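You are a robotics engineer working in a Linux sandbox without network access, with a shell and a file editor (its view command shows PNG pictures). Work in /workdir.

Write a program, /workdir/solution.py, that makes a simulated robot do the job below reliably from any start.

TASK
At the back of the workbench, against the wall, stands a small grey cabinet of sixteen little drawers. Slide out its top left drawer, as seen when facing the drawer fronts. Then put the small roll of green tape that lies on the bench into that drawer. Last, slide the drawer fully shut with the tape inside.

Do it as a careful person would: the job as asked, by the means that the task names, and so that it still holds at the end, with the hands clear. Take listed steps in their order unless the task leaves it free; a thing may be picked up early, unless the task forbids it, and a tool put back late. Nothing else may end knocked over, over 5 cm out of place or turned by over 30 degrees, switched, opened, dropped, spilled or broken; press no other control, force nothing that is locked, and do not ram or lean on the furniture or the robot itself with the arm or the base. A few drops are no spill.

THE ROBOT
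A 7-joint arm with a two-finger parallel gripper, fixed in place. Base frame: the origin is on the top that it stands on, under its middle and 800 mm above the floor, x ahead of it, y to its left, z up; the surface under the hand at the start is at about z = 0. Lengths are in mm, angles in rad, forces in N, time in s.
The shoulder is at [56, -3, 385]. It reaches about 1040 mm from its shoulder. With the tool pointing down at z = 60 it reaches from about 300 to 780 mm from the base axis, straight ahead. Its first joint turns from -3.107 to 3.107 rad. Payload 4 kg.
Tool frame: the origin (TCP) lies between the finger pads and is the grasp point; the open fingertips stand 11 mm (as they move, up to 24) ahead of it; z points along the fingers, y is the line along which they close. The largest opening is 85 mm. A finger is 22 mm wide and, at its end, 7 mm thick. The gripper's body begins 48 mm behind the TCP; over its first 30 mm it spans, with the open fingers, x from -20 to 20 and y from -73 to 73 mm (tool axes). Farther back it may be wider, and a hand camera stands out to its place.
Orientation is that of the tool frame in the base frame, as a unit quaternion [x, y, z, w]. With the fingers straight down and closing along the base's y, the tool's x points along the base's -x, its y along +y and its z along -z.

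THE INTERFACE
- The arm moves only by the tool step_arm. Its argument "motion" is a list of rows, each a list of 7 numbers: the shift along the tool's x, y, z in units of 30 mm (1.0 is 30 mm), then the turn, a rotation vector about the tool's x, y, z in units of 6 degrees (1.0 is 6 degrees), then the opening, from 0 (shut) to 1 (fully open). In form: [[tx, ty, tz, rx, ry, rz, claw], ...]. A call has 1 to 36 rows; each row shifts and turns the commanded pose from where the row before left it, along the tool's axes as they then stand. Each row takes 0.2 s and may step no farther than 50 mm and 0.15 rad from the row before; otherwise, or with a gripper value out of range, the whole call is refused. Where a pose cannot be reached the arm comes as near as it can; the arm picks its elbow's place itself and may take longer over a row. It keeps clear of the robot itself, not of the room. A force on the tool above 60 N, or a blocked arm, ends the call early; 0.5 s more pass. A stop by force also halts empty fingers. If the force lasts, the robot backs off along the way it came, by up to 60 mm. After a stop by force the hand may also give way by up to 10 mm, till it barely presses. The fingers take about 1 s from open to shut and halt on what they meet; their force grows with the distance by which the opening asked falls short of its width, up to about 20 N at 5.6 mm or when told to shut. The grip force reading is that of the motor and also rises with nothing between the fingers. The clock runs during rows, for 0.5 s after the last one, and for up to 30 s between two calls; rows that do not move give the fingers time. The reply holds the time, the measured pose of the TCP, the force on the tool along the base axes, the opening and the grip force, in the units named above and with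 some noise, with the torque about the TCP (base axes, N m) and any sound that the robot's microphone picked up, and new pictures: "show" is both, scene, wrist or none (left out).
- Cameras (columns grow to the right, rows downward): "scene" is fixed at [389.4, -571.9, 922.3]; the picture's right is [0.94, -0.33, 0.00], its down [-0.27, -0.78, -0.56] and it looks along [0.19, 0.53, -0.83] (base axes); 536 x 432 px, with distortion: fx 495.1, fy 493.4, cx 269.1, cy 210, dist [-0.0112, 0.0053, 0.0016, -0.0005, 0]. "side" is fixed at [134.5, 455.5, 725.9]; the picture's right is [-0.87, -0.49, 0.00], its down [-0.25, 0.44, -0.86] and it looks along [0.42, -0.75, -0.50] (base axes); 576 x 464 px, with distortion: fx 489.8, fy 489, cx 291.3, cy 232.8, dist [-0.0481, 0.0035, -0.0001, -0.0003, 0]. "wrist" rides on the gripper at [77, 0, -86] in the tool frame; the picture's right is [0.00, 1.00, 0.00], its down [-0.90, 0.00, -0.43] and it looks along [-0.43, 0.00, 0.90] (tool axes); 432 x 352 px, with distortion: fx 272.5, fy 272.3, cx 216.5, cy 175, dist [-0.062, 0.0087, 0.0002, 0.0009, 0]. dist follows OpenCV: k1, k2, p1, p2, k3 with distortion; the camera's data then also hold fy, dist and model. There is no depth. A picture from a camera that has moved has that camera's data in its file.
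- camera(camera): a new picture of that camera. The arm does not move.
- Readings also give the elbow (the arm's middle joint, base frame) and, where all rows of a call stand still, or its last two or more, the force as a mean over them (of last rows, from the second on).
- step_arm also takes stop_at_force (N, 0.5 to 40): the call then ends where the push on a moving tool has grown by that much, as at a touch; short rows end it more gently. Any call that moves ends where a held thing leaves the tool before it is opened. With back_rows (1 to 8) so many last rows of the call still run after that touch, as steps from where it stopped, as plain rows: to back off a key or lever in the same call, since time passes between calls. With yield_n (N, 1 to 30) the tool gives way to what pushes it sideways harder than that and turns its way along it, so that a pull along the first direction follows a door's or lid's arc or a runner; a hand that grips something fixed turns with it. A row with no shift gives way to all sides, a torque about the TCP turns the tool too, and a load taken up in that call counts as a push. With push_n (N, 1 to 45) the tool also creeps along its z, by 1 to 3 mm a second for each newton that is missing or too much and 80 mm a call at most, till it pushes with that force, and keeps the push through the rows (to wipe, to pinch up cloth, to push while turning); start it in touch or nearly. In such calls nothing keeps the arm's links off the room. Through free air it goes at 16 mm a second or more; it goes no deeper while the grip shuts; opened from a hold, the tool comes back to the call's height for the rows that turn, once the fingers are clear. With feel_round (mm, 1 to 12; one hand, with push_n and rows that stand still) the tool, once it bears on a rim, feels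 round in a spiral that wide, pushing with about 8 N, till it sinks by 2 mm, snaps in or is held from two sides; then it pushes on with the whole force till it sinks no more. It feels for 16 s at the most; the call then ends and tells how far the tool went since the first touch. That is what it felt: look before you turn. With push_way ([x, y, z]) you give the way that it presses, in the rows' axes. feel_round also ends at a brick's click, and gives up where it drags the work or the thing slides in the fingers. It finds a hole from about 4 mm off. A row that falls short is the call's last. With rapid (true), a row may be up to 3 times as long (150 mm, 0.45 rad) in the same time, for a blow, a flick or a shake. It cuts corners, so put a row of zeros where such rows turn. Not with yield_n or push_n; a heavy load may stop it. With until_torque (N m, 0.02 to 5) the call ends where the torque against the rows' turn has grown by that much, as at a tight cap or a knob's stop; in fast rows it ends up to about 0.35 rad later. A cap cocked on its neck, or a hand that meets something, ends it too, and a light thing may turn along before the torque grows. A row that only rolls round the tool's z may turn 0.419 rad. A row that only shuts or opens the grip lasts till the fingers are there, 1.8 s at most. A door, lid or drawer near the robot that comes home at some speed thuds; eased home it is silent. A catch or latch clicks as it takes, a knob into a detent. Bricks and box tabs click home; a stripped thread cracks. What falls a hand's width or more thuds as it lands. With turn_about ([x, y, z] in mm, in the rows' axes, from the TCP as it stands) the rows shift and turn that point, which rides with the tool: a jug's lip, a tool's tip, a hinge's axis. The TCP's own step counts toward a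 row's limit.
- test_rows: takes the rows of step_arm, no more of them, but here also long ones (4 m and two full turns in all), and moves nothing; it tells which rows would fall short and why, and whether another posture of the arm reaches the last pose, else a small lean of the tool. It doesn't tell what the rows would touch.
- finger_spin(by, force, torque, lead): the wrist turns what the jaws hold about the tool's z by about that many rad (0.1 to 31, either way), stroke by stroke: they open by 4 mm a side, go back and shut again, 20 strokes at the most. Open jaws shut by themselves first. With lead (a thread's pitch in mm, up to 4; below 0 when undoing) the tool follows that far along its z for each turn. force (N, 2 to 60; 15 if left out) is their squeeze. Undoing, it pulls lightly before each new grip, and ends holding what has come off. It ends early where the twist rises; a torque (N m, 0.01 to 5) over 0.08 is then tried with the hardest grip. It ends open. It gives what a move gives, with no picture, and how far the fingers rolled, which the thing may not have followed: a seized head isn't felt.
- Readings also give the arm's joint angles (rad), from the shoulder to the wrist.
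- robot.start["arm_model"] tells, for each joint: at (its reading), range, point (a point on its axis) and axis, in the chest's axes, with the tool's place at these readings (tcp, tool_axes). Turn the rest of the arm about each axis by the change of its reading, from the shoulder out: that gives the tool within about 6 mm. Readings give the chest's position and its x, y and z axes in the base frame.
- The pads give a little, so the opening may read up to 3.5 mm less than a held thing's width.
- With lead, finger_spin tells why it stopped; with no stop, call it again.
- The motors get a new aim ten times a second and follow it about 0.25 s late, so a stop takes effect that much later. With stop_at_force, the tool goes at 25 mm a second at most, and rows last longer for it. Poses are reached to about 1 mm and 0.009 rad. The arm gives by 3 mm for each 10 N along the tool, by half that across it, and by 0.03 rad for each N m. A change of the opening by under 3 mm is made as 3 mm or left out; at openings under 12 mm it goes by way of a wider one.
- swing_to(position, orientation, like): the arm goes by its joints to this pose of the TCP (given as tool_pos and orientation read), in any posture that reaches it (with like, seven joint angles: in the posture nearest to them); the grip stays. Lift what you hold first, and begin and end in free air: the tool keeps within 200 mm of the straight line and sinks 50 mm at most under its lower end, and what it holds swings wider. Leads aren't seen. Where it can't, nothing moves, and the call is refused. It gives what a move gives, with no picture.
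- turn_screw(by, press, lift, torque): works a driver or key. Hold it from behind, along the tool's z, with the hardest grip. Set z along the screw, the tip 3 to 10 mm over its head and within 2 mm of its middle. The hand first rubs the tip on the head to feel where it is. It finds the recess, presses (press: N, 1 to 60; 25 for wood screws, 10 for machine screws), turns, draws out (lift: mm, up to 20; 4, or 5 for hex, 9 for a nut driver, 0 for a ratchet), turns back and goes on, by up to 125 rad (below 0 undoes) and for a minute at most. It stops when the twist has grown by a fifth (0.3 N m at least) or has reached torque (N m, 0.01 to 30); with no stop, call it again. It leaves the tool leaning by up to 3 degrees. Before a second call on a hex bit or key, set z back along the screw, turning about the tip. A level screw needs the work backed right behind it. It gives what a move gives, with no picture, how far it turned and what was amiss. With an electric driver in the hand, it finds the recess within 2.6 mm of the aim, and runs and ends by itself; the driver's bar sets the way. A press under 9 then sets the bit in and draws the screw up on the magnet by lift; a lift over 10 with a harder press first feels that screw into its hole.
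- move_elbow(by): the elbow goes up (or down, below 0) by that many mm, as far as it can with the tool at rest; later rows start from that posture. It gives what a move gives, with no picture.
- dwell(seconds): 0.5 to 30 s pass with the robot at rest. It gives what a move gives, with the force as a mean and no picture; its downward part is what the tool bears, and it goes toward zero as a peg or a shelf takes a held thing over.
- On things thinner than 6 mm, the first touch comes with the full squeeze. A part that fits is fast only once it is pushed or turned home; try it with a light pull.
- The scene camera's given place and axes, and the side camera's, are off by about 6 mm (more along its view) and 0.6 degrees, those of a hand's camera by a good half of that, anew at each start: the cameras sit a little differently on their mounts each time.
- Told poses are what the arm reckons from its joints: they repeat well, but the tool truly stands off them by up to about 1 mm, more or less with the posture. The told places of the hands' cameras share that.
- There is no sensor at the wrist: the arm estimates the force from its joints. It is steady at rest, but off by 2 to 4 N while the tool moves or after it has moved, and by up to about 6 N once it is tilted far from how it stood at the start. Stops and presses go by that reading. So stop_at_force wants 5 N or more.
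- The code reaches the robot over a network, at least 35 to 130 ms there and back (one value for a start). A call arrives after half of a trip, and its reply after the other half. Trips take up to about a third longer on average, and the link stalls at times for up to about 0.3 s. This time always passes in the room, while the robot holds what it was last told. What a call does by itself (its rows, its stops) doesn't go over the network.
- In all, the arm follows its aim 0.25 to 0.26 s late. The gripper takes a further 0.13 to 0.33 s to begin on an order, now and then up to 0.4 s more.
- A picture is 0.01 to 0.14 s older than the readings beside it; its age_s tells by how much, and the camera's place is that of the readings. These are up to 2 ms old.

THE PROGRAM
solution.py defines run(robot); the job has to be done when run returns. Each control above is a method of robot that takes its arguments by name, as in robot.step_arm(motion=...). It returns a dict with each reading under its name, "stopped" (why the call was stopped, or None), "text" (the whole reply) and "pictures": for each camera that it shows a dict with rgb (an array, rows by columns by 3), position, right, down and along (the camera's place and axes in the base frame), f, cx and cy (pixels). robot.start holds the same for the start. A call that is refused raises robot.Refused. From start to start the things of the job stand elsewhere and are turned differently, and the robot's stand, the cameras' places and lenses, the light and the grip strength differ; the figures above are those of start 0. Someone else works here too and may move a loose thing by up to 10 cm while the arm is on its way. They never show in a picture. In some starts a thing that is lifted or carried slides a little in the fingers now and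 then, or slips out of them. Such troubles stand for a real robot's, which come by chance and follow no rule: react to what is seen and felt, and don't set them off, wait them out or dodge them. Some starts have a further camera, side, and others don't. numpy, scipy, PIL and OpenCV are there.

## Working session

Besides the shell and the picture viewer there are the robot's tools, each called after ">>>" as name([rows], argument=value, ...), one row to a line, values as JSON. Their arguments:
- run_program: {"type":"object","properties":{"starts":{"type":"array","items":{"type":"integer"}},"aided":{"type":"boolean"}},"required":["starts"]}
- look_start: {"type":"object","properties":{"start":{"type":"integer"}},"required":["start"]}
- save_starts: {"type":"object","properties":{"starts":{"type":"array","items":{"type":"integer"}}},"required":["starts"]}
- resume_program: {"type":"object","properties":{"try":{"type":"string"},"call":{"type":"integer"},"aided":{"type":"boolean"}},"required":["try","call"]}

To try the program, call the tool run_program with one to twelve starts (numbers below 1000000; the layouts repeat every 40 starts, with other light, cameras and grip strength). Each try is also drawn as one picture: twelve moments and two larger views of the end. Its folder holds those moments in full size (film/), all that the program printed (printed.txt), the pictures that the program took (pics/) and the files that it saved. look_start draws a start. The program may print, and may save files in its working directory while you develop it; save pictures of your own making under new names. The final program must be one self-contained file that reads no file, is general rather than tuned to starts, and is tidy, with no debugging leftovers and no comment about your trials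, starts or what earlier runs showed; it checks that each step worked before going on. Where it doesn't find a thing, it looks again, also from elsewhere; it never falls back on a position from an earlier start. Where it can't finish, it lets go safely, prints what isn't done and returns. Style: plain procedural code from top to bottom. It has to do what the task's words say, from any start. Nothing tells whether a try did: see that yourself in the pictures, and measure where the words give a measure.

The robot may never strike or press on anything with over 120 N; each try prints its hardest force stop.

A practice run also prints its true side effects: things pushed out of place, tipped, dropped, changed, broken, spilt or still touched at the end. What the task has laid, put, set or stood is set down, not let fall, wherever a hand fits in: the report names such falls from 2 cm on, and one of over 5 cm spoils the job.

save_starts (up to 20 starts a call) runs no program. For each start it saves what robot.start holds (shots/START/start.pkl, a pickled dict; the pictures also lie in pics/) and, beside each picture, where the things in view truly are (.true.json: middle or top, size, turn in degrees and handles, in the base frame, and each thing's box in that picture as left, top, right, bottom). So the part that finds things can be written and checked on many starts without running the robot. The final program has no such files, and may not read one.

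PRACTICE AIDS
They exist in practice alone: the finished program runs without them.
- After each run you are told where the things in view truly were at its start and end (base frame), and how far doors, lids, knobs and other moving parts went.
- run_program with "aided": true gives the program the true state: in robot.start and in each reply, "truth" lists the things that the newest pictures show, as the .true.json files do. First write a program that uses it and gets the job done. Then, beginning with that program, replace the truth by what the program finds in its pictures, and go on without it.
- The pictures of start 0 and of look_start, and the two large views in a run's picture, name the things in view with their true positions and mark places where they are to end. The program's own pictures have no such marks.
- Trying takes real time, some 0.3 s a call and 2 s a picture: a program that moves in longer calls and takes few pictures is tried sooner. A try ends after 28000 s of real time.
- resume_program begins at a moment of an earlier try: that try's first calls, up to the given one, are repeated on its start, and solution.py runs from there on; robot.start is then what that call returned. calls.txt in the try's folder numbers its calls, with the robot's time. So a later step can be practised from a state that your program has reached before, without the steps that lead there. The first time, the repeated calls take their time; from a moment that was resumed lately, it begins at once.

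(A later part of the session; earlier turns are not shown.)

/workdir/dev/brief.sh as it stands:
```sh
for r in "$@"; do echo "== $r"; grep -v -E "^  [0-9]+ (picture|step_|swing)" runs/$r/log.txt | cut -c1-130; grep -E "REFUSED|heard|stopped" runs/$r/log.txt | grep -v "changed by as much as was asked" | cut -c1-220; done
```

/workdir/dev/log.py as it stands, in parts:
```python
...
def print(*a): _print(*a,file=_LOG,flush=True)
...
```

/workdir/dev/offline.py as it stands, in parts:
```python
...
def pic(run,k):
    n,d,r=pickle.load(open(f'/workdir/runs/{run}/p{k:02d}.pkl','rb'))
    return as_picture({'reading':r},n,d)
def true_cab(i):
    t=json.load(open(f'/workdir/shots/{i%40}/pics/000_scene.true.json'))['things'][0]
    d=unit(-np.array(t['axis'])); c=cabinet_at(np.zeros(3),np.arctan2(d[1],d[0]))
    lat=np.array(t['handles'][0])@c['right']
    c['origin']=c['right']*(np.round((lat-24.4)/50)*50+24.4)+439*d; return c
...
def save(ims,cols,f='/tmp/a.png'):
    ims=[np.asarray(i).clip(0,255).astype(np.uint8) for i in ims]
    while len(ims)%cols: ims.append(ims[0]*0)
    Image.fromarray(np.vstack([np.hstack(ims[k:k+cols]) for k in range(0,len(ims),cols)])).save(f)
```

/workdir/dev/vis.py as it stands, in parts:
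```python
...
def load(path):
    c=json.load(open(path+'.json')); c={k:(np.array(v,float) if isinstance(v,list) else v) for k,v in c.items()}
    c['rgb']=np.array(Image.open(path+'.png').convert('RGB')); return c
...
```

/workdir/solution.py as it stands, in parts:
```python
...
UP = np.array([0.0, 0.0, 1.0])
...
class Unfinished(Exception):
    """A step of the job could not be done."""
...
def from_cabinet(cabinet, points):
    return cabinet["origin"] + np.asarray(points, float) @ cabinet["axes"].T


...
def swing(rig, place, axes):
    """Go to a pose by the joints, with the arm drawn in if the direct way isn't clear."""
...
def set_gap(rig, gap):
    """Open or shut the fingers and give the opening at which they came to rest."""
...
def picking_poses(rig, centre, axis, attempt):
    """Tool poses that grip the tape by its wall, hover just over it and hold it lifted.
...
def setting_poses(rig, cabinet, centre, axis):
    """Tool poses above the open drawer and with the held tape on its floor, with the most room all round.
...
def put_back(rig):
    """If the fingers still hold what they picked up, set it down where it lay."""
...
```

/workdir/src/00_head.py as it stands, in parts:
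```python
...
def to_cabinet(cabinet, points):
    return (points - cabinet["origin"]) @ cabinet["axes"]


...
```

```bash
cd /workdir; head -32 runs/012_start41/log.txt | cut -c1-170; echo; head -42 runs/013_start46/log.txt | cut -c1-170
```

```text
  1 step_  t 82.5 [493.6, -176.0, 343.3] F [0.7, 0.6, -0.1] g 85.1  
  2 picture 1 scene
  3 swing  t 88.8 [422.3, -370.2, 160.0] F [-1.6, 0.0, 1.8] g 85.1 [-0.81  0.77 -0.03  1.57  0.03  0.8   1.45] 
  4 picture 2 wrist
resting 0.88 [ 380.  -388.3   27.6] [ 0.89 -0.46 -0.07]
  5 swing  t 98.2 [408.9, -369.2, 224.3] F [-2.3, -0.1, 1.7] g 85.1 [-0.67  0.55 -0.01  1.84  0.5   0.58 -1.24] 
  6 picture 3 wrist
resting 0.8 [ 382.6 -387.8   23.8] [ 0.91 -0.42 -0.06]
  7 step_  t 100.9 [408.9, -369.2, 224.2] F [-2.4, -0.2, 1.6] g 0.0  
  8 step_ 10 t 107.1 [414.0, -405.5, 91.8] F [0.5, -0.1, 0.5] g 0.0  
  9 step_ 10 t 108.9 [413.7, -405.6, 66.8] F [-1.3, -0.1, 0.5] g 0.0  
  10 step_ 10 t 111.5 [369.6, -381.7, 66.9] F [-2.0, 0.9, 0.6] g 0.0  
  11 step_  t 112.5 [368.5, -381.7, 92.5] F [-1.6, -1.0, 2.3] g 0.0  
  12 step_  t 114.8 [366.7, -345.1, 220.1] F [-0.8, 0.1, 1.1] g 0.0  
  13 step_  t 116.8 [366.8, -345.0, 219.8] F [-0.4, 0.1, 0.6] g 85.1  
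  14 picture 4 scene
  15 swing  t 125.7 [399.6, -365.7, 159.4] F [-0.7, -0.9, -0.7] g 85.1 [-0.83  0.74 -0.02  1.64  0.02  0.76  1.45] 
  16 picture 5 wrist
resting 0.98 [ 352.9 -373.4    9.5] [0. 0. 1.]
  17 swing  t 128.8 [348.7, -393.8, 168.8] F [1.5, 1.9, 1.9] g 85.1 [-0.94  0.7   0.01  1.68 -0.    0.76  0.74] 
  18 step_  t 130.4 [348.3, -394.2, 63.4] F [0.2, 0.3, 2.2] g 32.0  
  19 picture 6 wrist
resting 0.86 [ 353.2 -373.5    9.5] [ 0. -0.  1.]
  20 step_  t 131.8 [348.6, -394.6, 52.2] F [-0.1, -0.1, 0.3] g 32.0  
  21 step_ 8 t 133.6 [348.8, -394.6, 29.2] F [-0.1, -0.4, 1.3] g 32.0  
  22 step_  t 135.0 [348.8, -394.6, 29.1] F [0.0, -0.4, 1.2] g 17.3  
  23 step_  t 135.8 [348.8, -394.6, 29.1] F [-0.2, -0.6, 1.2] g 17.3  
  24 step_  t 137.8 [348.2, -394.2, 168.6] F [-0.4, 0.4, 1.3] g 17.3  
  25 picture 7 wrist
held 0.88 [  0.1 -22.5  19.3] [ 0.  0. -1.]
  26 swing  t 142.9 [495.5, -174.4, 341.1] F [0.9, -1.4, -0.5] g 17.3 [-0.39  0.43 -0.    1.51  0.    1.19 -0.4 ] 
  27 step_  t 144.7 [601.7, -68.6, 340.3] F [-0.3, -0.8, -1.1] g 17.3  

  1 step_  t 164.2 [224.2, 223.0, 345.0] F [1.2, 0.4, -0.1] g 85.1  
  2 picture 1 scene
  3 swing  t 166.3 [275.3, 192.2, 440.4] F [0.5, 0.4, 2.4] g 85.1 [ 0.61 -0.05 -0.1   1.8  -0.01  1.39 -0.92] 
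  4 swing  t 169.8 [282.6, 183.4, 439.6] F [1.6, 2.4, 1.1] g 85.1 [ 0.61 -0.05 -0.07  1.8  -0.01  1.39  0.01] 
  5 swing  t 173.9 [254.3, 160.0, 159.6] F [-0.7, 2.6, 1.7] g 85.1 [ 0.68  0.41  0.    2.46 -0.    0.28  0.01] 
  6 picture 2 wrist
resting 0.97 [144.3  76.3   8.6] [0.09 0.01 1.  ]
  7 swing  t 184.0 [230.0, 62.9, 160.4] F [-1.5, 2.7, 2.0] g 85.1 [-0.    0.8  -0.1   2.06 -0.12  1.05  2.98] 
  8 picture 3 wrist
resting 0.93 [146.5  77.5   9.5] [ 0. -0.  1.]
  9 step_  t 186.1 [229.6, 62.1, 160.7] F [-1.7, 1.4, 0.5] g 0.0  
  10 step_ 10 t 191.9 [155.4, 76.5, 59.3] F [0.7, 2.8, 2.0] g 0.0  
  11 step_ 10 t 193.7 [156.2, 76.9, 34.7] F [-0.5, 1.9, 1.7] g 0.0  
  12 step_ 10 t 197.3 [229.1, 65.5, 35.3] F [-0.9, 1.9, -0.2] g 0.0  
  13 step_  t 198.3 [228.9, 65.4, 59.9] F [-0.3, 0.9, -0.5] g 0.0  
  14 step_  t 200.8 [305.7, 53.4, 163.0] F [-1.5, 0.8, 0.1] g 0.0  
  15 step_  t 202.8 [305.5, 53.3, 162.9] F [-1.8, 0.8, 0.3] g 85.1  
  16 picture 4 scene
  17 swing  t 210.4 [278.6, 176.2, 160.1] F [-0.1, 1.3, 0.5] g 85.1 [ 0.68  0.43  0.02  2.37 -0.03  0.33  0.52] 
  18 picture 5 wrist
resting 0.98 [210.   66.6   9.5] [0. 0. 1.]
  19 swing  t 215.3 [264.8, 91.6, 166.0] F [0.2, 2.8, 0.3] g 85.1 [ 0.39  0.47 -0.04  2.32  0.04  0.6   1.53] 
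  20 step_  t 217.0 [233.9, 76.9, 64.9] F [-0.9, 0.2, 1.7] g 32.3  
  21 picture 6 wrist
resting 0.91 [259.6 115.3   9.6] [-0.  0.  1.]
  22 step_  t 218.8 [254.3, 86.5, 157.6] F [0.4, 2.4, 0.3] g 32.3  
  23 swing  t 221.0 [298.5, 101.3, 168.4] F [-1.2, 2.1, -0.9] g 32.3 [ 0.33  0.42  0.03  2.35 -0.19  0.48  1.09] 
  24 step_  t 222.6 [281.6, 107.2, 63.3] F [-1.5, 0.9, 1.4] g 32.3  
  25 picture 7 wrist
resting 0.98 [274.5 130.9   9.7] [0. 0. 1.]
  26 step_  t 223.8 [295.2, 124.2, 63.6] F [-0.3, 0.8, -0.2] g 32.3  
  27 picture 8 wrist
resting 0.97 [274.6 130.6   9.6] [0. 0. 1.]
  28 step_  t 224.8 [294.1, 124.0, 52.0] F [1.1, 1.1, 0.6] g 32.3  
  29 step_ 8 t 226.6 [294.8, 123.1, 29.1] F [1.8, 1.8, 3.4] g 32.3  
  30 step_  t 228.0 [294.7, 123.1, 29.3] F [1.3, 1.0, 4.0] g 16.7  
  31 step_  t 228.8 [294.7, 123.1, 29.3] F [1.3, 1.1, 3.6] g 16.7  
  32 step_  t 230.9 [295.0, 123.7, 169.3] F [0.7, -0.1, -2.0] g 16.7  
  33 picture 9 wrist
held 0.8 [  0.4 -22.7  18.8] [ 0.01  0.04 -1.  ]
  34 swing  t 238.4 [224.1, 225.6, 341.9] F [-0.7, 2.3, 0.2] g 16.7 [ 1.    0.01  0.06  2.07  0.    1.06 -0.94] 
  35 step_  t 241.0 [224.9, 375.3, 341.3] F [0.1, 1.0, 1.3] g 16.7  
```

View /workdir/runs/012_start41/film.png

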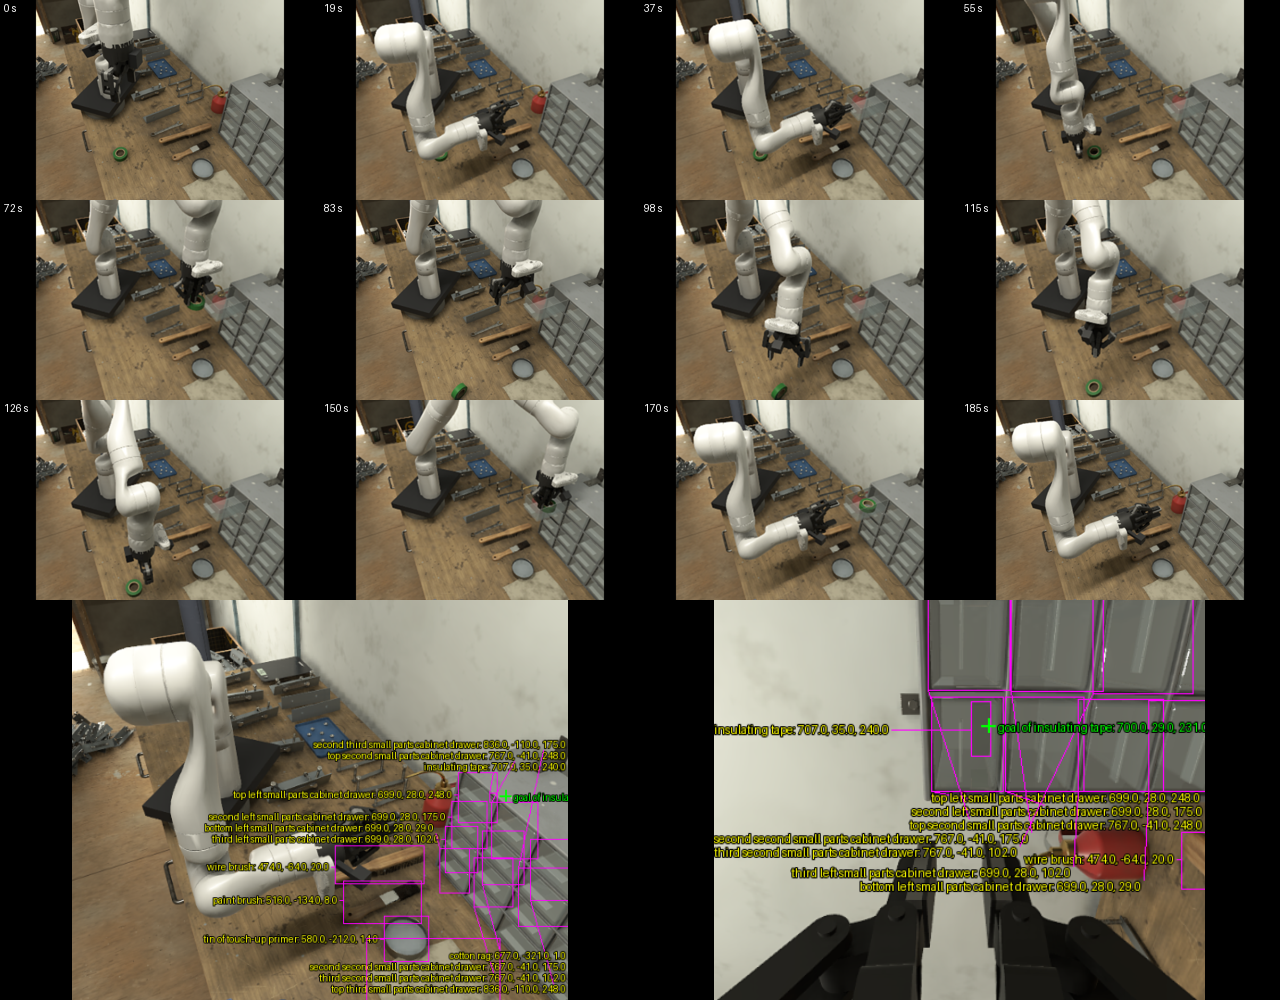

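```bash
cd /workdir && cat > /tmp/l.py <<'E'
exec(open('/workdir/dev/offline.py').read())
for i in range(20):
    c=true_cab(i); T={}
    for f in glob.glob(f'shots/{i}/pics/*.true.json'):
        for t in json.load(open(f))['things']: T[t['name']]=t
    g=lambda n:to_cabinet(c,np.array(T[n].get('centre') or T[n].get('middle'))).round() if n in T else None
    print(i,round(np.degrees(c['yaw'])),'base',to_cabinet(c,np.zeros(3)).round(),'tape',g('insulating tape'),'vice',g('vice jaw'),'tin',g('tin of touch-up primer'))
E
python /tmp/l.py
```

```text
0 45 base [-574. -439.    0.] tape [-128. -351.   10.] vice None tin None
1 45 base [-474. -439.    0.] tape [-128. -456.   10.] vice None tin None
2 45 base [-624. -439.    0.] tape [-240. -470.   10.] vice None tin None
3 45 base [-524. -439.    0.] tape [-226. -507.   10.] vice [ 176. -555.   70.] tin None
4 0 base [-524. -439.    0.] tape [-167. -436.   10.] vice None tin None
5 45 base [-624. -439.    0.] tape [-354. -492.   10.] vice None tin None
6 90 base [-224. -439.    0.] tape [-393. -513.   10.] vice None tin None
7 45 base [-524. -439.    0.] tape [-241. -465.   10.] vice None tin None
8 0 base [-624. -439.    0.] tape [-357. -436.   10.] vice None tin None
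9 135 base [-624. -439.    0.] tape [-248. -455.   10.] vice None tin None
10 45 base [-574. -439.    0.] tape [-149. -371.   10.] vice None tin None
11 45 base [-824. -439.    0.] tape [-437. -422.   10.] vice None tin None
12 45 base [-574. -439.    0.] tape [-216. -526.   10.] vice None tin [  85. -179.   14.]
13 45 base [-574. -439.    0.] tape [-200. -477.   10.] vice None tin None
14 0 base [-524. -439.    0.] tape [-263. -375.   10.] vice [ 176. -554.   70.] tin None
15 0 base [-724. -439.    0.] tape [-295. -446.   10.] vice None tin None
16 45 base [-524. -439.    0.] tape [-104. -373.   10.] vice None tin None
17 0 base [-574. -439.    0.] tape [-201. -441.   10.] vice None tin None
18 135 base [-624. -439.    0.] tape [-271. -354.   10.] vice None tin None
19 135 base [-624. -439.    0.] tape [-274. -464.   10.] vice None tin None
```

```bash
cd /workdir && cat > dev/faults.py <<'E'

_set=set_tape_down; _move=move
def _truth(rig):
    for cam in ('scene','wrist'):
        r=rig['robot'].r.camera(camera=cam)
        for t in r.get('truth',[]):
            if 'tape' in t['name']: return print('TRUE tape',t['centre'],t.get('tilt'),'cab',to_cabinet(rig['cabinet'],np.array(t['centre'])).round())
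def set_tape_down(rig,held):
    global move
    c=rig['cabinet']
    if 'plan' not in rig:
        rig['plan']=list(PLANS[int(round(np.degrees(c['yaw'])/45))*45, int(round((c['origin']@c['right']-24)/50))*50+24])
    if not rig['plan']: return _set(rig,held)
    f=rig['plan'].pop(0); print('FAULT',f)
    if 'blind' in f: rig['cameras']=['wrist']
    if f[0]=='put':
        p=np.array([*f[1],9.5]); p=from_cabinet(c,p) if 'cab' in f else p
        rig['picked_at']=picking_poses(rig,p,UP,0); put_back(rig)
        high,low=setting_poses(rig,c,*held); swing(rig,high[0]-150*c['inward'],high[1]); out=False
    elif f[0]=='quit':
        high,low=setting_poses(rig,c,*held); swing(rig,high[0]-150*c['inward'],high[1]); raise Unfinished('test')
    else:
        def once(rig,place,axes=None,**kw):
            global move
            move=_move
            p=from_cabinet(c,[*f[1],0])-axes@held[0]; p[2]=place[2]
            move(rig,p); set_gap(rig,30); set_gap(rig,0); return False
        move=once
        out=_set(rig,held); move=_move
    _truth(rig)
    return out
E
cat > dev/plans.py <<'E'
PLANS={(45,574):[('put',(-560,-150),'cab','blind'),('drop',(0,-118))],
 (0,524):[('drop',(0,-132)),('drop',(0,-105))],
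 (135,624):[('drop',(80,-50)),('drop',(0,-170)),('quit',)],
 (45,524):[('drop',(-80,-60)),('drop',(0,-124))]}
PLANS[45,574][0]=('put',(-820,-480),'cab','blind')
E
cat src/*.py dev/plans.py dev/faults.py dev/log.py > solution.py; python -c "import solution"
```

```text
(no output)
```

>>> run_program(starts=[80,84,98,83], aided=true)

```text
start 80: the program ran to its end; ended at 203 s after 90 calls; force stops 0; side effects: none; picture: runs/014_start80/film.png
truly, at the start (base frame, mm): top left small parts cabinet drawer middle [770.0, -43.0, 248.0], slid to 0.0 (shut 0.0, open 125.0); insulating tape middle [378.0, -253.0, 10.0], turned 126.0 degrees; top left small parts cabinet drawer inside top [771.0, -42.0, 231.0], turned -45.0 degrees
truly, at the end (base frame, mm): top left small parts cabinet drawer middle [770.0, -43.0, 248.0], slid to -0.0 (shut 0.0, open 125.0); insulating tape middle [768.0, -33.0, 240.0], turned -13.0 degrees; top left small parts cabinet drawer inside top [771.0, -42.0, 231.0], turned -45.0 degrees; paint brush middle [587.0, -205.0, 8.0], turned 47.0 degrees; wire brush middle [544.0, -134.0, 20.0], turned 42.0 degrees; tin of touch-up primer middle [650.0, -283.0, 14.0], turned 45.0 degrees; second left small parts cabinet drawer middle [770.0, -43.0, 175.0], slid to 0.0 (shut 0.0, open 125.0); top second small parts cabinet drawer middle [838.0, -112.0, 248.0], slid to 0.0 (shut 0.0, open 125.0); second second small parts cabinet drawer middle [838.0, -112.0, 175.0], slid to 0.0 (shut 0.0, open 125.0); 13 mm spanner middle [445.0, -120.0, 4.0], turned 49.0 degrees; third left small parts cabinet drawer middle [770.0, -43.0, 102.0], slid to 0.0 (shut 0.0, open 125.0); third second small parts cabinet drawer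 middle [838.0, -112.0, 102.0], slid to 0.0 (shut 0.0, open 125.0); top third small parts cabinet drawer middle [907.0, -180.0, 248.0], slid to 0.0 (shut 0.0, open 125.0); second third small parts cabinet drawer middle [907.0, -180.0, 175.0], slid to 0.0 (shut 0.0, open 125.0); cotton rag middle [748.0, -392.0, 1.0], its own corners [[757.0, -551.0, 1.0], [902.0, -415.0, 1.0], [739.0, -242.0, 1.0], [595.0, -376.0, 2.0]], 100% lying open; bottom left small parts cabinet drawer middle [770.0, -43.0, 29.0], slid to 0.0 (shut 0.0, open 125.0)
truly, parts that move: top left small parts cabinet drawer slides from 0 (shut) to 125 (open) mm: 0 at the start, 0 to 124.8 on the way, -0 at the end; top second small parts cabinet drawer slides from 0 (shut) to 125 (open) mm: 0 at the start, 0 to 0 on the way, 0 at the end; second left small parts cabinet drawer slides from 0 (shut) to 125 (open) mm: 0 at the start, 0 to 0 on the way, 0 at the end; second second small parts cabinet drawer slides from 0 (shut) to 125 (open) mm: 0 at the start, 0 to 0 on the way, 0 at the end; top third small parts cabinet drawer slides from 0 (shut) to 125 (open) mm: 0 at the start, 0 to 0 on the way, 0 at the end; third left small parts cabinet drawer slides from 0 (shut) to 125 (open) mm: 0 at the start, 0 to 0 on the way, 0 at the end; second third small parts cabinet drawer slides from 0 (shut) to 125 (open) mm: 0 at the start, 0 to 0 on the way, 0 at the end; third second small parts cabinet drawer slides from 0 (shut) to 125 (open) mm: 0 at the start, 0 to 0 on the way, 0 at the end
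Done: the tape lies in the top left drawer, and the drawer is shut.

start 84: the program ran to its end; ended at 163 s after 78 calls; force stops 0; side effects: none; picture: runs/014_start84/film.png
truly, at the start (base frame, mm): top left small parts cabinet drawer middle [514.0, -525.0, 248.0], slid to 0.0 (shut 0.0, open 125.0); insulating tape middle [3.0, -357.0, 10.0], turned -163.0 degrees; top left small parts cabinet drawer inside top [516.0, -525.0, 231.0], turned -90.0 degrees; top second small parts cabinet drawer middle [514.0, -622.0, 248.0], slid to 0.0 (shut 0.0, open 125.0); second left small parts cabinet drawer middle [514.0, -525.0, 175.0], slid to 0.0 (shut 0.0, open 125.0); wire brush middle [290.0, -430.0, 20.0], turned -3.0 degrees; paint brush middle [270.0, -510.0, 8.0], turned 2.0 degrees; 13 mm spanner middle [230.0, -350.0, 4.0], turned 4.0 degrees; second second small parts cabinet drawer middle [514.0, -622.0, 175.0], slid to 0.0 (shut 0.0, open 125.0); third left small parts cabinet drawer middle [514.0, -525.0, 102.0], slid to 0.0 (shut 0.0, open 125.0); scuffed angle middle [249.0, -245.0, 25.0], turned 3.0 degrees; top third small parts cabinet drawer middle [514.0, -719.0, 248.0], slid to 0.0 (shut 0.0, open 125.0); tin of touch-up primer middle [260.0, -610.0, 14.0], turned 0.0 degrees; third second small parts cabinet drawer middle [514.0, -622.0, 102.0], slid to 0.0 (shut 0.0, open 125.0)
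truly, at the end (base frame, mm): top left small parts cabinet drawer middle [491.0, -525.0, 248.0], slid to 22.8 (shut 0.0, open 125.0); insulating tape middle [434.0, -534.0, 262.0], turned 88.0 degrees; top left small parts cabinet drawer inside top [493.0, -525.0, 231.0], turned -90.0 degrees; paint brush middle [270.0, -512.0, 8.0], turned 1.0 degrees; tin of touch-up primer middle [260.0, -610.0, 14.0], turned 0.0 degrees; wire brush middle [290.0, -430.0, 20.0], turned -3.0 degrees; second left small parts cabinet drawer middle [514.0, -525.0, 175.0], slid to 0.0 (shut 0.0, open 125.0); 13 mm spanner middle [230.0, -350.0, 4.0], turned 4.0 degrees; top second small parts cabinet drawer middle [514.0, -622.0, 248.0], slid to 0.0 (shut 0.0, open 125.0); second second small parts cabinet drawer middle [514.0, -622.0, 175.0], slid to 0.0 (shut 0.0, open 125.0); third left small parts cabinet drawer middle [514.0, -525.0, 102.0], slid to 0.0 (shut 0.0, open 125.0); third second small parts cabinet drawer middle [514.0, -622.0, 102.0], slid to 0.0 (shut 0.0, open 125.0); cotton rag middle [252.0, -756.0, 1.0], its own corners [[146.0, -875.0, 1.0], [345.0, -881.0, 1.0], [352.0, -643.0, 1.0], [155.0, -637.0, 2.0]], 100% lying open; top third small parts cabinet drawer middle [514.0, -719.0, 248.0], slid to 0.0 (shut 0.0, open 125.0); scuffed angle middle [249.0, -245.0, 25.0], turned 3.0 degrees; second third small parts cabinet drawer middle [514.0, -719.0, 175.0], slid to 0.0 (shut 0.0, open 125.0)
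truly, parts that move: top left small parts cabinet drawer slides from 0 (shut) to 125 (open) mm: 0 at the start, 0 to 124.8 on the way, 22.8 at the end; top second small parts cabinet drawer slides from 0 (shut) to 125 (open) mm: 0 at the start, 0 to 0 on the way, 0 at the end; second left small parts cabinet drawer slides from 0 (shut) to 125 (open) mm: 0 at the start, 0 to 0 on the way, 0 at the end; second second small parts cabinet drawer slides from 0 (shut) to 125 (open) mm: 0 at the start, 0 to 0 on the way, 0 at the end; third left small parts cabinet drawer slides from 0 (shut) to 125 (open) mm: 0 at the start, 0 to 0 on the way, 0 at the end; top third small parts cabinet drawer slides from 0 (shut) to 125 (open) mm: 0 at the start, 0 to 0 on the way, 0 at the end; third second small parts cabinet drawer slides from 0 (shut) to 125 (open) mm: 0 at the start, 0 to 0 on the way, 0 at the end; second third small parts cabinet drawer slides from 0 (shut) to 125 (open) mm: 0 at the start, 0 to 0 on the way, 0 at the end
Not done: slide it shut (the drawer stopped 23 mm short of shut).

start 98: the program ran to its end; ended at 281 s after 139 calls; force stops 0; side effects: none; picture: runs/014_start98/film.png
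truly, at the start (base frame, mm): top left small parts cabinet drawer middle [78.0, 805.0, 248.0], slid to 0.0 (shut 0.0, open 125.0); insulating tape middle [190.0, 310.0, 10.0], turned -96.0 degrees
truly, at the end (base frame, mm): top left small parts cabinet drawer middle [166.0, 717.0, 248.0], slid to 124.8 (shut 0.0, open 125.0); insulating tape middle [335.0, 729.0, 11.0], turned -108.0 degrees; top left small parts cabinet drawer inside top [165.0, 718.0, 231.0], turned 45.0 degrees; tin of touch-up primer middle [329.0, 656.0, 14.0], turned 126.0 degrees; cotton rag middle [430.0, 747.0, 2.0], its own corners [[584.0, 769.0, 1.0], [434.0, 900.0, 1.0], [302.0, 746.0, 1.0], [423.0, 594.0, 2.0]], 95% lying open; paint brush middle [240.0, 622.0, 8.0], turned 137.0 degrees; second second small parts cabinet drawer middle [147.0, 874.0, 175.0], slid to 0.0 (shut 0.0, open 125.0); wire brush middle [170.0, 580.0, 20.0], turned 132.0 degrees; top second small parts cabinet drawer middle [147.0, 874.0, 248.0], slid to 0.0 (shut 0.0, open 125.0); second third small parts cabinet drawer middle [215.0, 942.0, 175.0], slid to 0.0 (shut 0.0, open 125.0); third second small parts cabinet drawer middle [147.0, 874.0, 102.0], slid to 0.0 (shut 0.0, open 125.0); top third small parts cabinet drawer middle [215.0, 942.0, 248.0], slid to 0.0 (shut 0.0, open 125.0); second left small parts cabinet drawer middle [78.0, 805.0, 175.0], slid to 0.0 (shut 0.0, open 125.0); third third small parts cabinet drawer middle [215.0, 942.0, 102.0], slid to 0.0 (shut 0.0, open 125.0); third left small parts cabinet drawer middle [78.0, 805.0, 102.0], slid to 0.0 (shut 0.0, open 125.0); bottom second small parts cabinet drawer middle [147.0, 874.0, 29.0], slid to 0.0 (shut 0.0, open 125.0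)
truly, parts that move: top left small parts cabinet drawer slides from 0 (shut) to 125 (open) mm: 0 at the start, 0 to 124.8 on the way, 124.8 at the end; top second small parts cabinet drawer slides from 0 (shut) to 125 (open) mm: 0 at the start, 0 to 0 on the way, 0 at the end; second left small parts cabinet drawer slides from 0 (shut) to 125 (open) mm: 0 at the start, 0 to 0 on the way, 0 at the end; second second small parts cabinet drawer slides from 0 (shut) to 125 (open) mm: 0 at the start, 0 to 0 on the way, 0 at the end; top third small parts cabinet drawer slides from 0 (shut) to 125 (open) mm: 0 at the start, 0 to 0 on the way, 0 at the end; second third small parts cabinet drawer slides from 0 (shut) to 125 (open) mm: 0 at the start, 0 to 0 on the way, 0 at the end; third left small parts cabinet drawer slides from 0 (shut) to 125 (open) mm: 0 at the start, 0 to 0 on the way, 0 at the end; third second small parts cabinet drawer slides from 0 (shut) to 125 (open) mm: 0 at the start, 0 to 0 on the way, 0 at the end
Not done: put the tape into it, slide it shut (the tape couldn't be taken up and brought into the drawer).

start 83: the program ran to its end; ended at 226 s after 110 calls; force stops 0; side effects: none; picture: runs/014_start83/film.png
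truly, at the start (base frame, mm): top left small parts cabinet drawer middle [734.0, -8.0, 248.0], slid to 0.0 (shut 0.0, open 125.0); insulating tape middle [163.0, -259.0, 10.0], turned 172.0 degrees; top left small parts cabinet drawer inside top [735.0, -7.0, 231.0], turned -45.0 degrees; second left small parts cabinet drawer middle [734.0, -8.0, 175.0], slid to 0.0 (shut 0.0, open 125.0); top second small parts cabinet drawer middle [803.0, -76.0, 248.0], slid to 0.0 (shut 0.0, open 125.0); M8 nut middle [397.0, 164.0, 59.0], turned 41.0 degrees; wire brush middle [509.0, -99.0, 20.0], turned 42.0 degrees; third left small parts cabinet drawer middle [734.0, -8.0, 102.0], slid to 0.0 (shut 0.0, open 125.0); scuffed angle middle [349.0, 3.0, 25.0], turned 48.0 degrees; M8 nut middle [374.0, 212.0, 59.0], turned 50.0 degrees; second second small parts cabinet drawer middle [803.0, -76.0, 175.0], slid to 0.0 (shut 0.0, open 125.0); empty oil can middle [601.0, 120.0, 93.0], turned 45.0 degrees; 13 mm spanner middle [410.0, -85.0, 4.0], turned 49.0 degrees; bare short strap middle [490.0, 164.0, 32.0], turned 48.0 degrees
truly, at the end (base frame, mm): top left small parts cabinet drawer middle [734.0, -8.0, 248.0], slid to -0.0 (shut 0.0, open 125.0); insulating tape middle [740.0, 0.0, 240.0], turned -119.0 degrees; top left small parts cabinet drawer inside top [735.0, -7.0, 231.0], turned -45.0 degrees; paint brush middle [553.0, -171.0, 8.0], turned 46.0 degrees; wire brush middle [507.0, -96.0, 20.0], turned 41.0 degrees; tin of touch-up primer middle [615.0, -248.0, 14.0], turned 45.0 degrees; second left small parts cabinet drawer middle [734.0, -8.0, 175.0], slid to 0.0 (shut 0.0, open 125.0); top second small parts cabinet drawer middle [803.0, -76.0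, 248.0], slid to 0.0 (shut 0.0, open 125.0); second second small parts cabinet drawer middle [803.0, -76.0, 175.0], slid to 0.0 (shut 0.0, open 125.0); 13 mm spanner middle [410.0, -85.0, 4.0], turned 49.0 degrees; third left small parts cabinet drawer middle [734.0, -8.0, 102.0], slid to 0.0 (shut 0.0, open 125.0); third second small parts cabinet drawer middle [803.0, -76.0, 102.0], slid to 0.0 (shut 0.0, open 125.0); top third small parts cabinet drawer middle [871.0, -145.0, 248.0], slid to 0.0 (shut 0.0, open 125.0); second third small parts cabinet drawer middle [871.0, -145.0, 175.0], slid to 0.0 (shut 0.0, open 125.0); cotton rag middle [713.0, -357.0, 1.0], its own corners [[722.0, -516.0, 1.0], [867.0, -379.0, 1.0], [703.0, -207.0, 1.0], [560.0, -341.0, 2.0]], 100% lying open; bottom left small parts cabinet drawer middle [734.0, -8.0, 29.0], slid to 0.0 (shut 0.0, open 125.0)
truly, parts that move: top left small parts cabinet drawer slides from 0 (shut) to 125 (open) mm: 0 at the start, 0 to 124.8 on the way, -0 at the end; second left small parts cabinet drawer slides from 0 (shut) to 125 (open) mm: 0 at the start, 0 to 0 on the way, 0 at the end; top second small parts cabinet drawer slides from 0 (shut) to 125 (open) mm: 0 at the start, 0 to 0 on the way, 0 at the end; third left small parts cabinet drawer slides from 0 (shut) to 125 (open) mm: 0 at the start, 0 to 0 on the way, 0 at the end; second second small parts cabinet drawer slides from 0 (shut) to 125 (open) mm: 0 at the start, 0 to 0 on the way, 0 at the end; top third small parts cabinet drawer slides from 0 (shut) to 125 (open) mm: 0 at the start, 0 to 0 on the way, 0 at the end; second third small parts cabinet drawer slides from 0 (shut) to 125 (open) mm: 0 at the start, 0 to 0 on the way,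 0 at the end; third second small parts cabinet drawer slides from 0 (shut) to 125 (open) mm: 0 at the start, 0 to 0 on the way, 0 at the end
Done: the tape lies in the top left drawer, and the drawer is shut.
```

```bash
cd /workdir && sh dev/brief.sh 014_start84 014_start98 014_start83 014_start80 | grep -v -E "^(survey|overview|close|front)"; tail -22 runs/014_start84/log.txt | cut -c1-150
```

```text
== 014_start84
resting 0.99 [   2.4 -354.3    9.5] [ 0. -0.  1.]
resting 0.94 [   3.8 -355.4    9.6] [ 0. -0.  1.]
held 0.79 [  1.  -22.4  19.3] [ 0.    0.02 -1.  ]
FAULT ('drop', (0, -132))
TRUE tape [101.0, -708.0, 10.0] 0 cab [ 187. -337.   10.]
resting 1.0 [  99.4 -706.1    9.5] [0. 0. 1.]
resting 0.98 [ 100.5 -706.7    9.5] [ 0. -0.  1.]
held 0.95 [ -0.3 -22.1  19.9] [ 0.01  0.01 -1.  ]
FAULT ('drop', (0, -105))
resting 0.69 [ 326.2 -517.   228.7] [ 1.    0.07 -0.02]
resting 0.86 [ 336.7 -523.9  250.5] [ 1.    0.02 -0.01]
TRUE tape [338.0, -529.0, 262.0] 90 cab [   7. -101.  262.]
shut at 22.9
shut at 22.7
shut at 22.9
Not done: slide it shut (the drawer stopped 23 mm short of shut).
  35 step_  t 73.7 [284.7, -520.3, 341.0] F [-0.4, 1.7, 0.7] g 29.4   heard: thud
Not done: slide it shut (the drawer stopped 23 mm short of shut).
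== 014_start98
resting 1.0 [189.1 309.1   9.5] [-0.  0.  1.]
resting 0.98 [189.  309.8   9.6] [0. 0. 1.]
held 0.81 [  0.4 -22.4  19.5] [-0.01  0.04 -1.  ]
FAULT ('drop', (80, -50))
resting 0.6 [266.5 763.  181.9] [0.08 0.16 0.98]
resting 0.6 [273.4 756.  192.6] [0.14 0.15 0.98]
TRUE tape [298.0, 774.0, 11.0] 0 cab [ 134. -102.   10.]
resting 0.83 [297.9 780.2   9.5] [ 0. -0.  1.]
resting 0.94 [296.4 776.2   9.5] [ 0. -0.  1.]
resting 0.78 [335.9 723.5   9.5] [ 0. -0.  1.]
resting 0.83 [333.5 722.7   9.2] [ 0.11 -0.05  0.99]
resting 0.79 [335.9 725.3   9.5] [ 0. -0.  1.]
resting 0.83 [333.7 723.7  10.1] [ 0.14 -0.08  0.99]
resting 0.63 [334.4 723.1   9.6] [ 0. -0.  1.]
resting 0.81 [333.2 723.9   9.5] [ 0.12 -0.08  0.99]
resting 0.75 [332.3 724.1   8.4] [ 0.1  -0.02  0.99]
resting 0.8 [335.4 726.6   9.5] [ 0. -0.  1.]
resting 0.78 [333.1 725.    9.6] [ 0.13 -0.08  0.99]
resting 0.77 [331.9 725.3   8.4] [ 0.1  -0.02  1.  ]
resting 0.81 [335.5 727.9   9.5] [ 0. -0.  1.]
resting 0.8 [332.9 726.2   9.4] [ 0.12 -0.08  0.99]
resting 0.75 [332.7 726.4   8.4] [-0.09  0.02 -1.  ]
resting 0.78 [335.5 728.1   9.5] [ 0. -0.  1.]
resting 0.76 [333.1 726.4   9.5] [ 0.11 -0.06  0.99]
resting 0.76 [335.6 728.5   9.5] [ 0. -0.  1.]
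resting 0.81 [333.6 727.3  10.8] [ 0.12 -0.11  0.99]
resting 0.75 [331.4 727.7   8. ] [ 0.1  -0.03  0.99]
resting 0.81 [335.5 731.7   9.5] [ 0. -0.  1.]
resting 0.77 [333.2 730.4  10.3] [ 0.12 -0.07  0.99]
Not done: put the tape into it, slide it shut (the tape couldn't be taken up and brought into the drawer).
  35 step_  t 79.2 [250.4, 704.3, 342.3] F [-0.2, -1.2, 0.6] g 29.9   heard: thud
== 014_start83
resting 0.99 [ 159.9 -257.4    9.5] [ 0. -0.  1.]
resting 0.96 [ 129.4 -205.     9.6] [ 0. -0.  1.]
resting 0.94 [ 115.4 -180.8    9.5] [ 0. -0.  1.]
resting 0.94 [ 115.4 -181.5    9.6] [ 0. -0.  1.]
held 0.91 [  0.1 -22.6  19.7] [ 0.01  0.03 -1.  ]
FAULT ('drop', (-80, -60))
TRUE tape [451.0, -247.0, 31.0] 91 cab [ -28. -294.   32.]
resting 0.81 [ 444.4 -246.2   23.1] [ 0.37  0.93 -0.1 ]
resting 1.0 [ 453.4 -245.2   24.9] [0.43 0.9  0.03]
resting 0.93 [ 454.9 -196.6    9.5] [ 0. -0.  1.]
resting 0.8 [ 454.4 -197.3    9.5] [-0.  0.  1.]
held 0.93 [  1.  -22.2  19.4] [ 0.01  0.   -1.  ]
FAULT ('drop', (0, -124))
resting 0.59 [ 650.4 -246.6  236.6] [-0.57 -0.06  0.82]
resting 0.56 [ 637.2 -261.9  238.5] [-0.63  0.01  0.78]
TRUE tape [580.0, -341.0, 11.0] 179 cab [ 129. -268.   12.]
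resting 0.97 [ 576.4 -342.9    9.5] [0. 0. 1.]
resting 0.93 [ 578.4 -341.1    9.6] [ 0. -0.  1.]
held 0.96 [  0.9 -21.8  17.8] [-0.01  0.   -1.  ]
held 0.99 [  1.  -21.9  17.4] [-0.01  0.01 -1.  ]
down [0.2 0.  0.3] [ 8.59 10.32  0.    0.    0.  ] [ -1.   -64.   258.67]
resting 0.93 [650.8 -90.2 240.4] [-0.  0.  1.]
shut at -0.28
Done: the tape lies in the top left drawer, and the drawer is shut.
  37 swing  t 72.5 [421.7, -281.0, 278.1] F [0.6, 0.9, 0.4] g 0.0 [-0.73  0.49 -0.04  1.65 -0.06  1.02  0.23] the held thing left the tool; the commanded pose is now the measured one heard: thud
  69 step_  t 143.5 [575.9, -162.6, 341.0] F [1.2, 0.7, -0.2] g 30.5   heard: thud
  106 step_ 25 t 219.8 [655.1, -86.6, 262.7] F [1.2, -0.4, 0.1] g 19.9   heard: click
== 014_start80
resting 0.99 [ 375.4 -252.8    9.5] [0. 0. 1.]
resting 0.77 [ 461.1 -283.3    9.5] [-0.  0.  1.]
resting 0.94 [ 460.5 -282.6    9.6] [ 0. -0.  1.]
held 0.84 [  0.2 -21.9  18.8] [ 0.01  0.01 -1.  ]
FAULT ('put', (-820, -480), 'cab', 'blind')
TRUE tape [-203.0, 149.0, 10.0] 0 cab [-821. -481.   10.]
resting 1.0 [-201.2  149.7    9.5] [-0. -0.  1.]
resting 0.99 [-201.8  149.1    9.6] [-0. -0.  1.]
held 0.98 [  0.7 -22.3  19.9] [ 0.01  0.02 -1.  ]
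FAULT ('drop', (0, -118))
resting 0.98 [ 678.3 -122.   240.5] [ 0. -0.  1.]
TRUE tape [679.0, -122.0, 240.0] 180 cab [ -7. -46. 240.]
shut at -0.07
Done: the tape lies in the top left drawer, and the drawer is shut.
  62 picture 14 wrist
resting 0.69 [ 326.2 -517.   228.7] [ 1.    0.07 -0.02]
  63 step_  t 125.5 [350.0, -522.9, 367.9] F [-0.4, 1.7, -0.4] g 85.2  
  64 picture 15 wrist
resting 0.86 [ 336.7 -523.9  250.5] [ 1.    0.02 -0.01]
  65 step_  t 127.8 [225.6, -521.7, 342.1] F [-0.9, 1.9, 0.6] g 85.2  
TRUE tape [338.0, -529.0, 262.0] 90 cab [   7. -101.  262.]
  66 swing  t 130.4 [152.8, -273.2, 439.3] F [-2.1, 1.0, 1.0] g 85.2 [-1.2  -0.05  0.04  1.8   0.    1.39 -0.3 ] 
  67 swing  t 135.3 [-7.7, -280.5, 439.6] F [-1.5, -0.7, -0.7] g 85.2 [-1.7  -0.06  0.11  1.8   0.01  1.39  1.09] 
  68 swing  t 139.9 [245.6, -522.3, 262.7] F [-3.2, 2.4, 0.8] g 85.2 [-1.82  1.19 -0.03  1.47 -1.35  1.66  1.1 ] 
  69 step_  t 141.9 [245.5, -521.7, 262.7] F [-3.6, 1.0, 0.0] g 20.5  
  70 step_ 25 t 148.9 [393.3, -522.9, 262.6] F [-18.3, 7.9, 1.7] g 20.5  
  71 step_ 12 t 150.7 [392.8, -522.6, 261.9] F [-5.5, 1.4, -0.8] g 9.9  stopped in row 6: the force on the tool changed by as much as was asked; the c
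shut at 22.9
  72 step_ 24 t 153.4 [393.0, -522.3, 262.3] F [-4.4, 2.8, 0.1] g 20.5  stopped in row 10: the force on the tool changed by as much as was asked; the 
shut at 22.7
  73 step_ 40 t 157.6 [392.8, -522.4, 262.1] F [-5.0, 2.8, 0.9] g 16.1  stopped in row 18: the force on the tool changed by as much as was asked; the 
shut at 22.9
  74 step_  t 159.8 [245.8, -520.2, 263.8] F [-0.9, 1.8, 0.6] g 20.1  
  75 step_  t 160.6 [246.7, -520.3, 264.0] F [-0.7, 1.7, 0.7] g 20.1  
  76 step_ 15 t 162.7 [216.0, -520.5, 264.0] F [-3.0, 1.6, -0.7] g 20.1  
Not done: slide it shut (the drawer stopped 23 mm short of shut).
```

```bash
cd /workdir && sed -n '50,135p' runs/014_start98/log.txt | grep -v picture | cut -c1-135
```

```text
resting 0.6 [273.4 756.  192.6] [0.14 0.15 0.98]
  42 step_  t 90.5 [278.6, 597.4, 343.3] F [-1.0, -0.8, 0.5] g 85.2  
TRUE tape [298.0, 774.0, 11.0] 0 cab [ 134. -102.   10.]
  43 step_  t 91.3 [278.4, 597.6, 342.9] F [-1.1, -0.9, 0.7] g 85.2  
  45 swing  t 97.9 [349.4, 564.0, 159.8] F [-1.7, -0.1, 1.0] g 85.2 [ 1.11  1.    0.04  1.04 -0.03  1.1  -2.43] 
resting 0.83 [297.9 780.2   9.5] [ 0. -0.  1.]
  47 swing  t 111.6 [345.4, 707.5, 161.7] F [-0.5, 1.9, 0.8] g 85.2 [ 0.9   1.2  -0.02  0.9  -0.91  0.98  1.75] 
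resting 0.94 [296.4 776.2   9.5] [ 0. -0.  1.]
  49 step_  t 113.6 [345.4, 707.8, 161.4] F [-1.2, -0.2, 1.8] g 0.0  
  50 step_ 10 t 119.3 [302.1, 769.8, 61.0] F [-1.0, -0.4, 0.9] g 0.0  
  51 step_ 10 t 120.9 [301.5, 769.4, 35.8] F [-0.6, 0.3, 1.5] g 0.0  
  52 step_ 10 t 124.4 [342.8, 706.6, 35.9] F [-1.5, 2.1, 3.0] g 0.0  
  53 step_  t 125.3 [342.9, 707.7, 60.4] F [-1.0, -0.5, 2.3] g 0.0  
  54 step_  t 127.7 [384.8, 642.6, 163.3] F [-1.3, -1.0, 0.4] g 0.0  
  55 step_  t 129.6 [385.1, 642.6, 163.8] F [-1.1, -1.2, 0.6] g 85.2  
  57 swing  t 143.2 [366.4, 631.1, 159.9] F [-1.0, -1.3, 0.8] g 85.2 [ 1.12  1.21  0.03  0.56 -0.03  1.37 -2.52] 
resting 0.78 [335.9 723.5   9.5] [ 0. -0.  1.]
  59 swing  t 149.2 [342.5, 683.3, 167.4] F [-1.4, 1.3, 1.6] g 85.2 [ 1.14  1.23 -0.02  0.5  -0.06  1.31 -0.98] 
  60 step_  t 150.9 [339.7, 699.1, 63.6] F [-1.5, -0.6, -0.1] g 31.6  
resting 0.83 [333.5 722.7   9.2] [ 0.11 -0.05  0.99]
  62 step_  t 152.1 [338.0, 699.9, 53.7] F [0.6, -1.9, 3.1] g 31.6  
  63 step_ 8 t 153.2 [337.6, 700.0, 53.8] F [-0.4, -1.1, 1.0] g 31.6  stopped in row 3: the force on the tool changed by as much as was
  64 step_  t 155.0 [342.7, 683.1, 167.1] F [-0.9, 0.3, 0.7] g 31.6  
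  65 step_  t 156.7 [343.1, 683.3, 167.5] F [-1.1, 0.0, 0.9] g 85.2  
  67 swing  t 162.0 [359.5, 608.3, 159.5] F [-1.7, -0.3, 0.2] g 85.2 [ 1.12  1.12  0.02  0.77 -0.02  1.25 -2.52] 
resting 0.79 [335.9 725.3   9.5] [ 0. -0.  1.]
  69 swing  t 167.9 [342.2, 685.1, 166.9] F [-1.4, -1.1, 0.6] g 85.2 [ 1.15  1.24  0.    0.47 -0.07  1.32 -0.98] 
  70 step_  t 169.6 [339.2, 701.6, 64.0] F [-0.4, -0.6, 0.8] g 32.0  
resting 0.83 [333.7 723.7  10.1] [ 0.14 -0.08  0.99]
  72 step_  t 171.2 [345.7, 696.4, 65.9] F [-1.6, -0.6, 0.4] g 32.0  
resting 0.63 [334.4 723.1   9.6] [ 0. -0.  1.]
  74 step_  t 172.8 [338.7, 699.9, 63.7] F [-0.9, -0.8, 0.9] g 32.0  
resting 0.81 [333.2 723.9   9.5] [ 0.12 -0.08  0.99]
  76 step_  t 174.3 [344.3, 696.0, 65.3] F [-0.5, -1.1, -0.2] g 32.0  
resting 0.75 [332.3 724.1   8.4] [ 0.1  -0.02  0.99]
  78 step_  t 175.6 [342.9, 697.1, 56.0] F [-1.0, -1.6, 6.3] g 32.5  
  79 step_ 8 t 176.7 [342.7, 697.5, 56.4] F [-0.7, -0.8, 2.5] g 32.0  stopped in row 3: the force on the tool changed by as much as was
  80 step_  t 178.6 [342.6, 680.5, 169.4] F [-1.6, -0.7, 1.8] g 32.0  
  81 step_  t 180.3 [342.6, 680.5, 169.4] F [-1.8, -1.0, 0.6] g 85.2  
  83 swing  t 185.9 [363.6, 596.7, 159.9] F [-1.3, -0.1, 0.7] g 85.2 [ 1.11  1.09  0.05  0.83 -0.04  1.21 -2.5 ] 
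resting 0.8 [335.4 726.6   9.5] [ 0. -0.  1.]
  85 swing  t 191.7 [342.2, 686.4, 167.8] F [-1.6, -1.4, 0.4] g 85.2 [ 1.15  1.24 -0.02  0.48 -0.05  1.31 -0.98] 
  86 step_  t 193.4 [339.1, 702.8, 63.5] F [-1.5, -0.1, 0.5] g 31.6  
resting 0.78 [333.1 725.    9.6] [ 0.13 -0.08  0.99]
  88 step_  t 195.1 [344.0, 696.9, 65.9] F [-0.7, -0.3, 0.6] g 31.6  
resting 0.77 [331.9 725.3   8.4] [ 0.1  -0.02  1.  ]
  90 step_  t 196.3 [342.8, 698.0, 56.0] F [-1.9, 0.2, 5.8] g 32.0  
  91 step_ 8 t 197.5 [342.8, 698.3, 56.4] F [-1.1, 0.0, 2.1] g 31.6  stopped in row 3: the force on the tool changed by as much as was 
  92 step_  t 199.2 [342.8, 681.5, 168.9] F [-1.7, -1.2, 0.1] g 31.6  
  93 step_  t 200.8 [343.1, 681.3, 169.3] F [-1.9, -1.1, 0.8] g 84.8  
  95 swing  t 206.3 [363.5, 596.1, 160.3] F [-0.1, 0.4, -0.7] g 84.8 [ 1.11  1.09  0.02  0.84 -0.03  1.21 -2.51] 
resting 0.81 [335.5 727.9   9.5] [ 0. -0.  1.]
  97 swing  t 212.2 [342.2, 687.7, 168.0] F [-1.9, 0.6, 0.2] g 84.8 [ 1.15  1.25 -0.03  0.46 -0.04  1.33 -0.98] 
  98 step_  t 213.7 [338.8, 705.0, 63.6] F [1.2, 0.1, 2.5] g 31.6  
resting 0.8 [332.9 726.2   9.4] [ 0.12 -0.08  0.99]
  100 step_  t 215.2 [341.7, 698.6, 64.7] F [-2.8, -1.6, -0.5] g 31.6  
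resting 0.75 [332.7 726.4   8.4] [-0.09  0.02 -1.  ]
  102 step_  t 216.5 [345.0, 699.8, 55.9] F [-1.2, -2.7, 4.9] g 31.6  
  103 step_ 8 t 217.7 [345.1, 699.4, 56.0] F [-1.6, -2.2, 1.8] g 31.6  stopped in row 3: the force on the tool changed by as much as wa
  104 step_  t 219.5 [342.2, 682.6, 169.5] F [-1.8, 0.3, 0.1] g 31.6  
  105 step_  t 221.0 [342.4, 683.4, 169.9] F [-2.0, -0.5, 0.6] g 85.2  
  107 swing  t 226.5 [362.5, 601.2, 159.7] F [-1.6, 0.6, -1.4] g 85.2 [ 1.11  1.11  0.04  0.8  -0.04  1.24 -2.51] 
resting 0.78 [335.5 728.1   9.5] [ 0. -0.  1.]
```

```bash
cd /workdir && cat > /tmp/v.py <<'E'
exec(open('/workdir/dev/offline.py').read())
save([pic('014_start98',k)['rgb'] for k in (10,11,13,14) if pic('014_start98',k)['tool'] is not None]+[pic('014_start84',k)['rgb'] for k in (14,15)],3)
E
grep picture runs/014_start98/log.txt | sed -n '7,20p' | tr '\n' ';'; python /tmp/v.py
```

```text
  32 picture 7 wrist;  39 picture 8 wrist;  41 picture 9 wrist;  44 picture 10 scene;  46 picture 11 wrist;  48 picture 12 wrist;  56 picture 13 scene;  58 picture 14 wrist;  61 picture 15 wrist;  66 picture 16 scene;  68 picture 17 wrist;  71 picture 18 wrist;  73 picture 19 wrist;  75 picture 20 wrist;
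```

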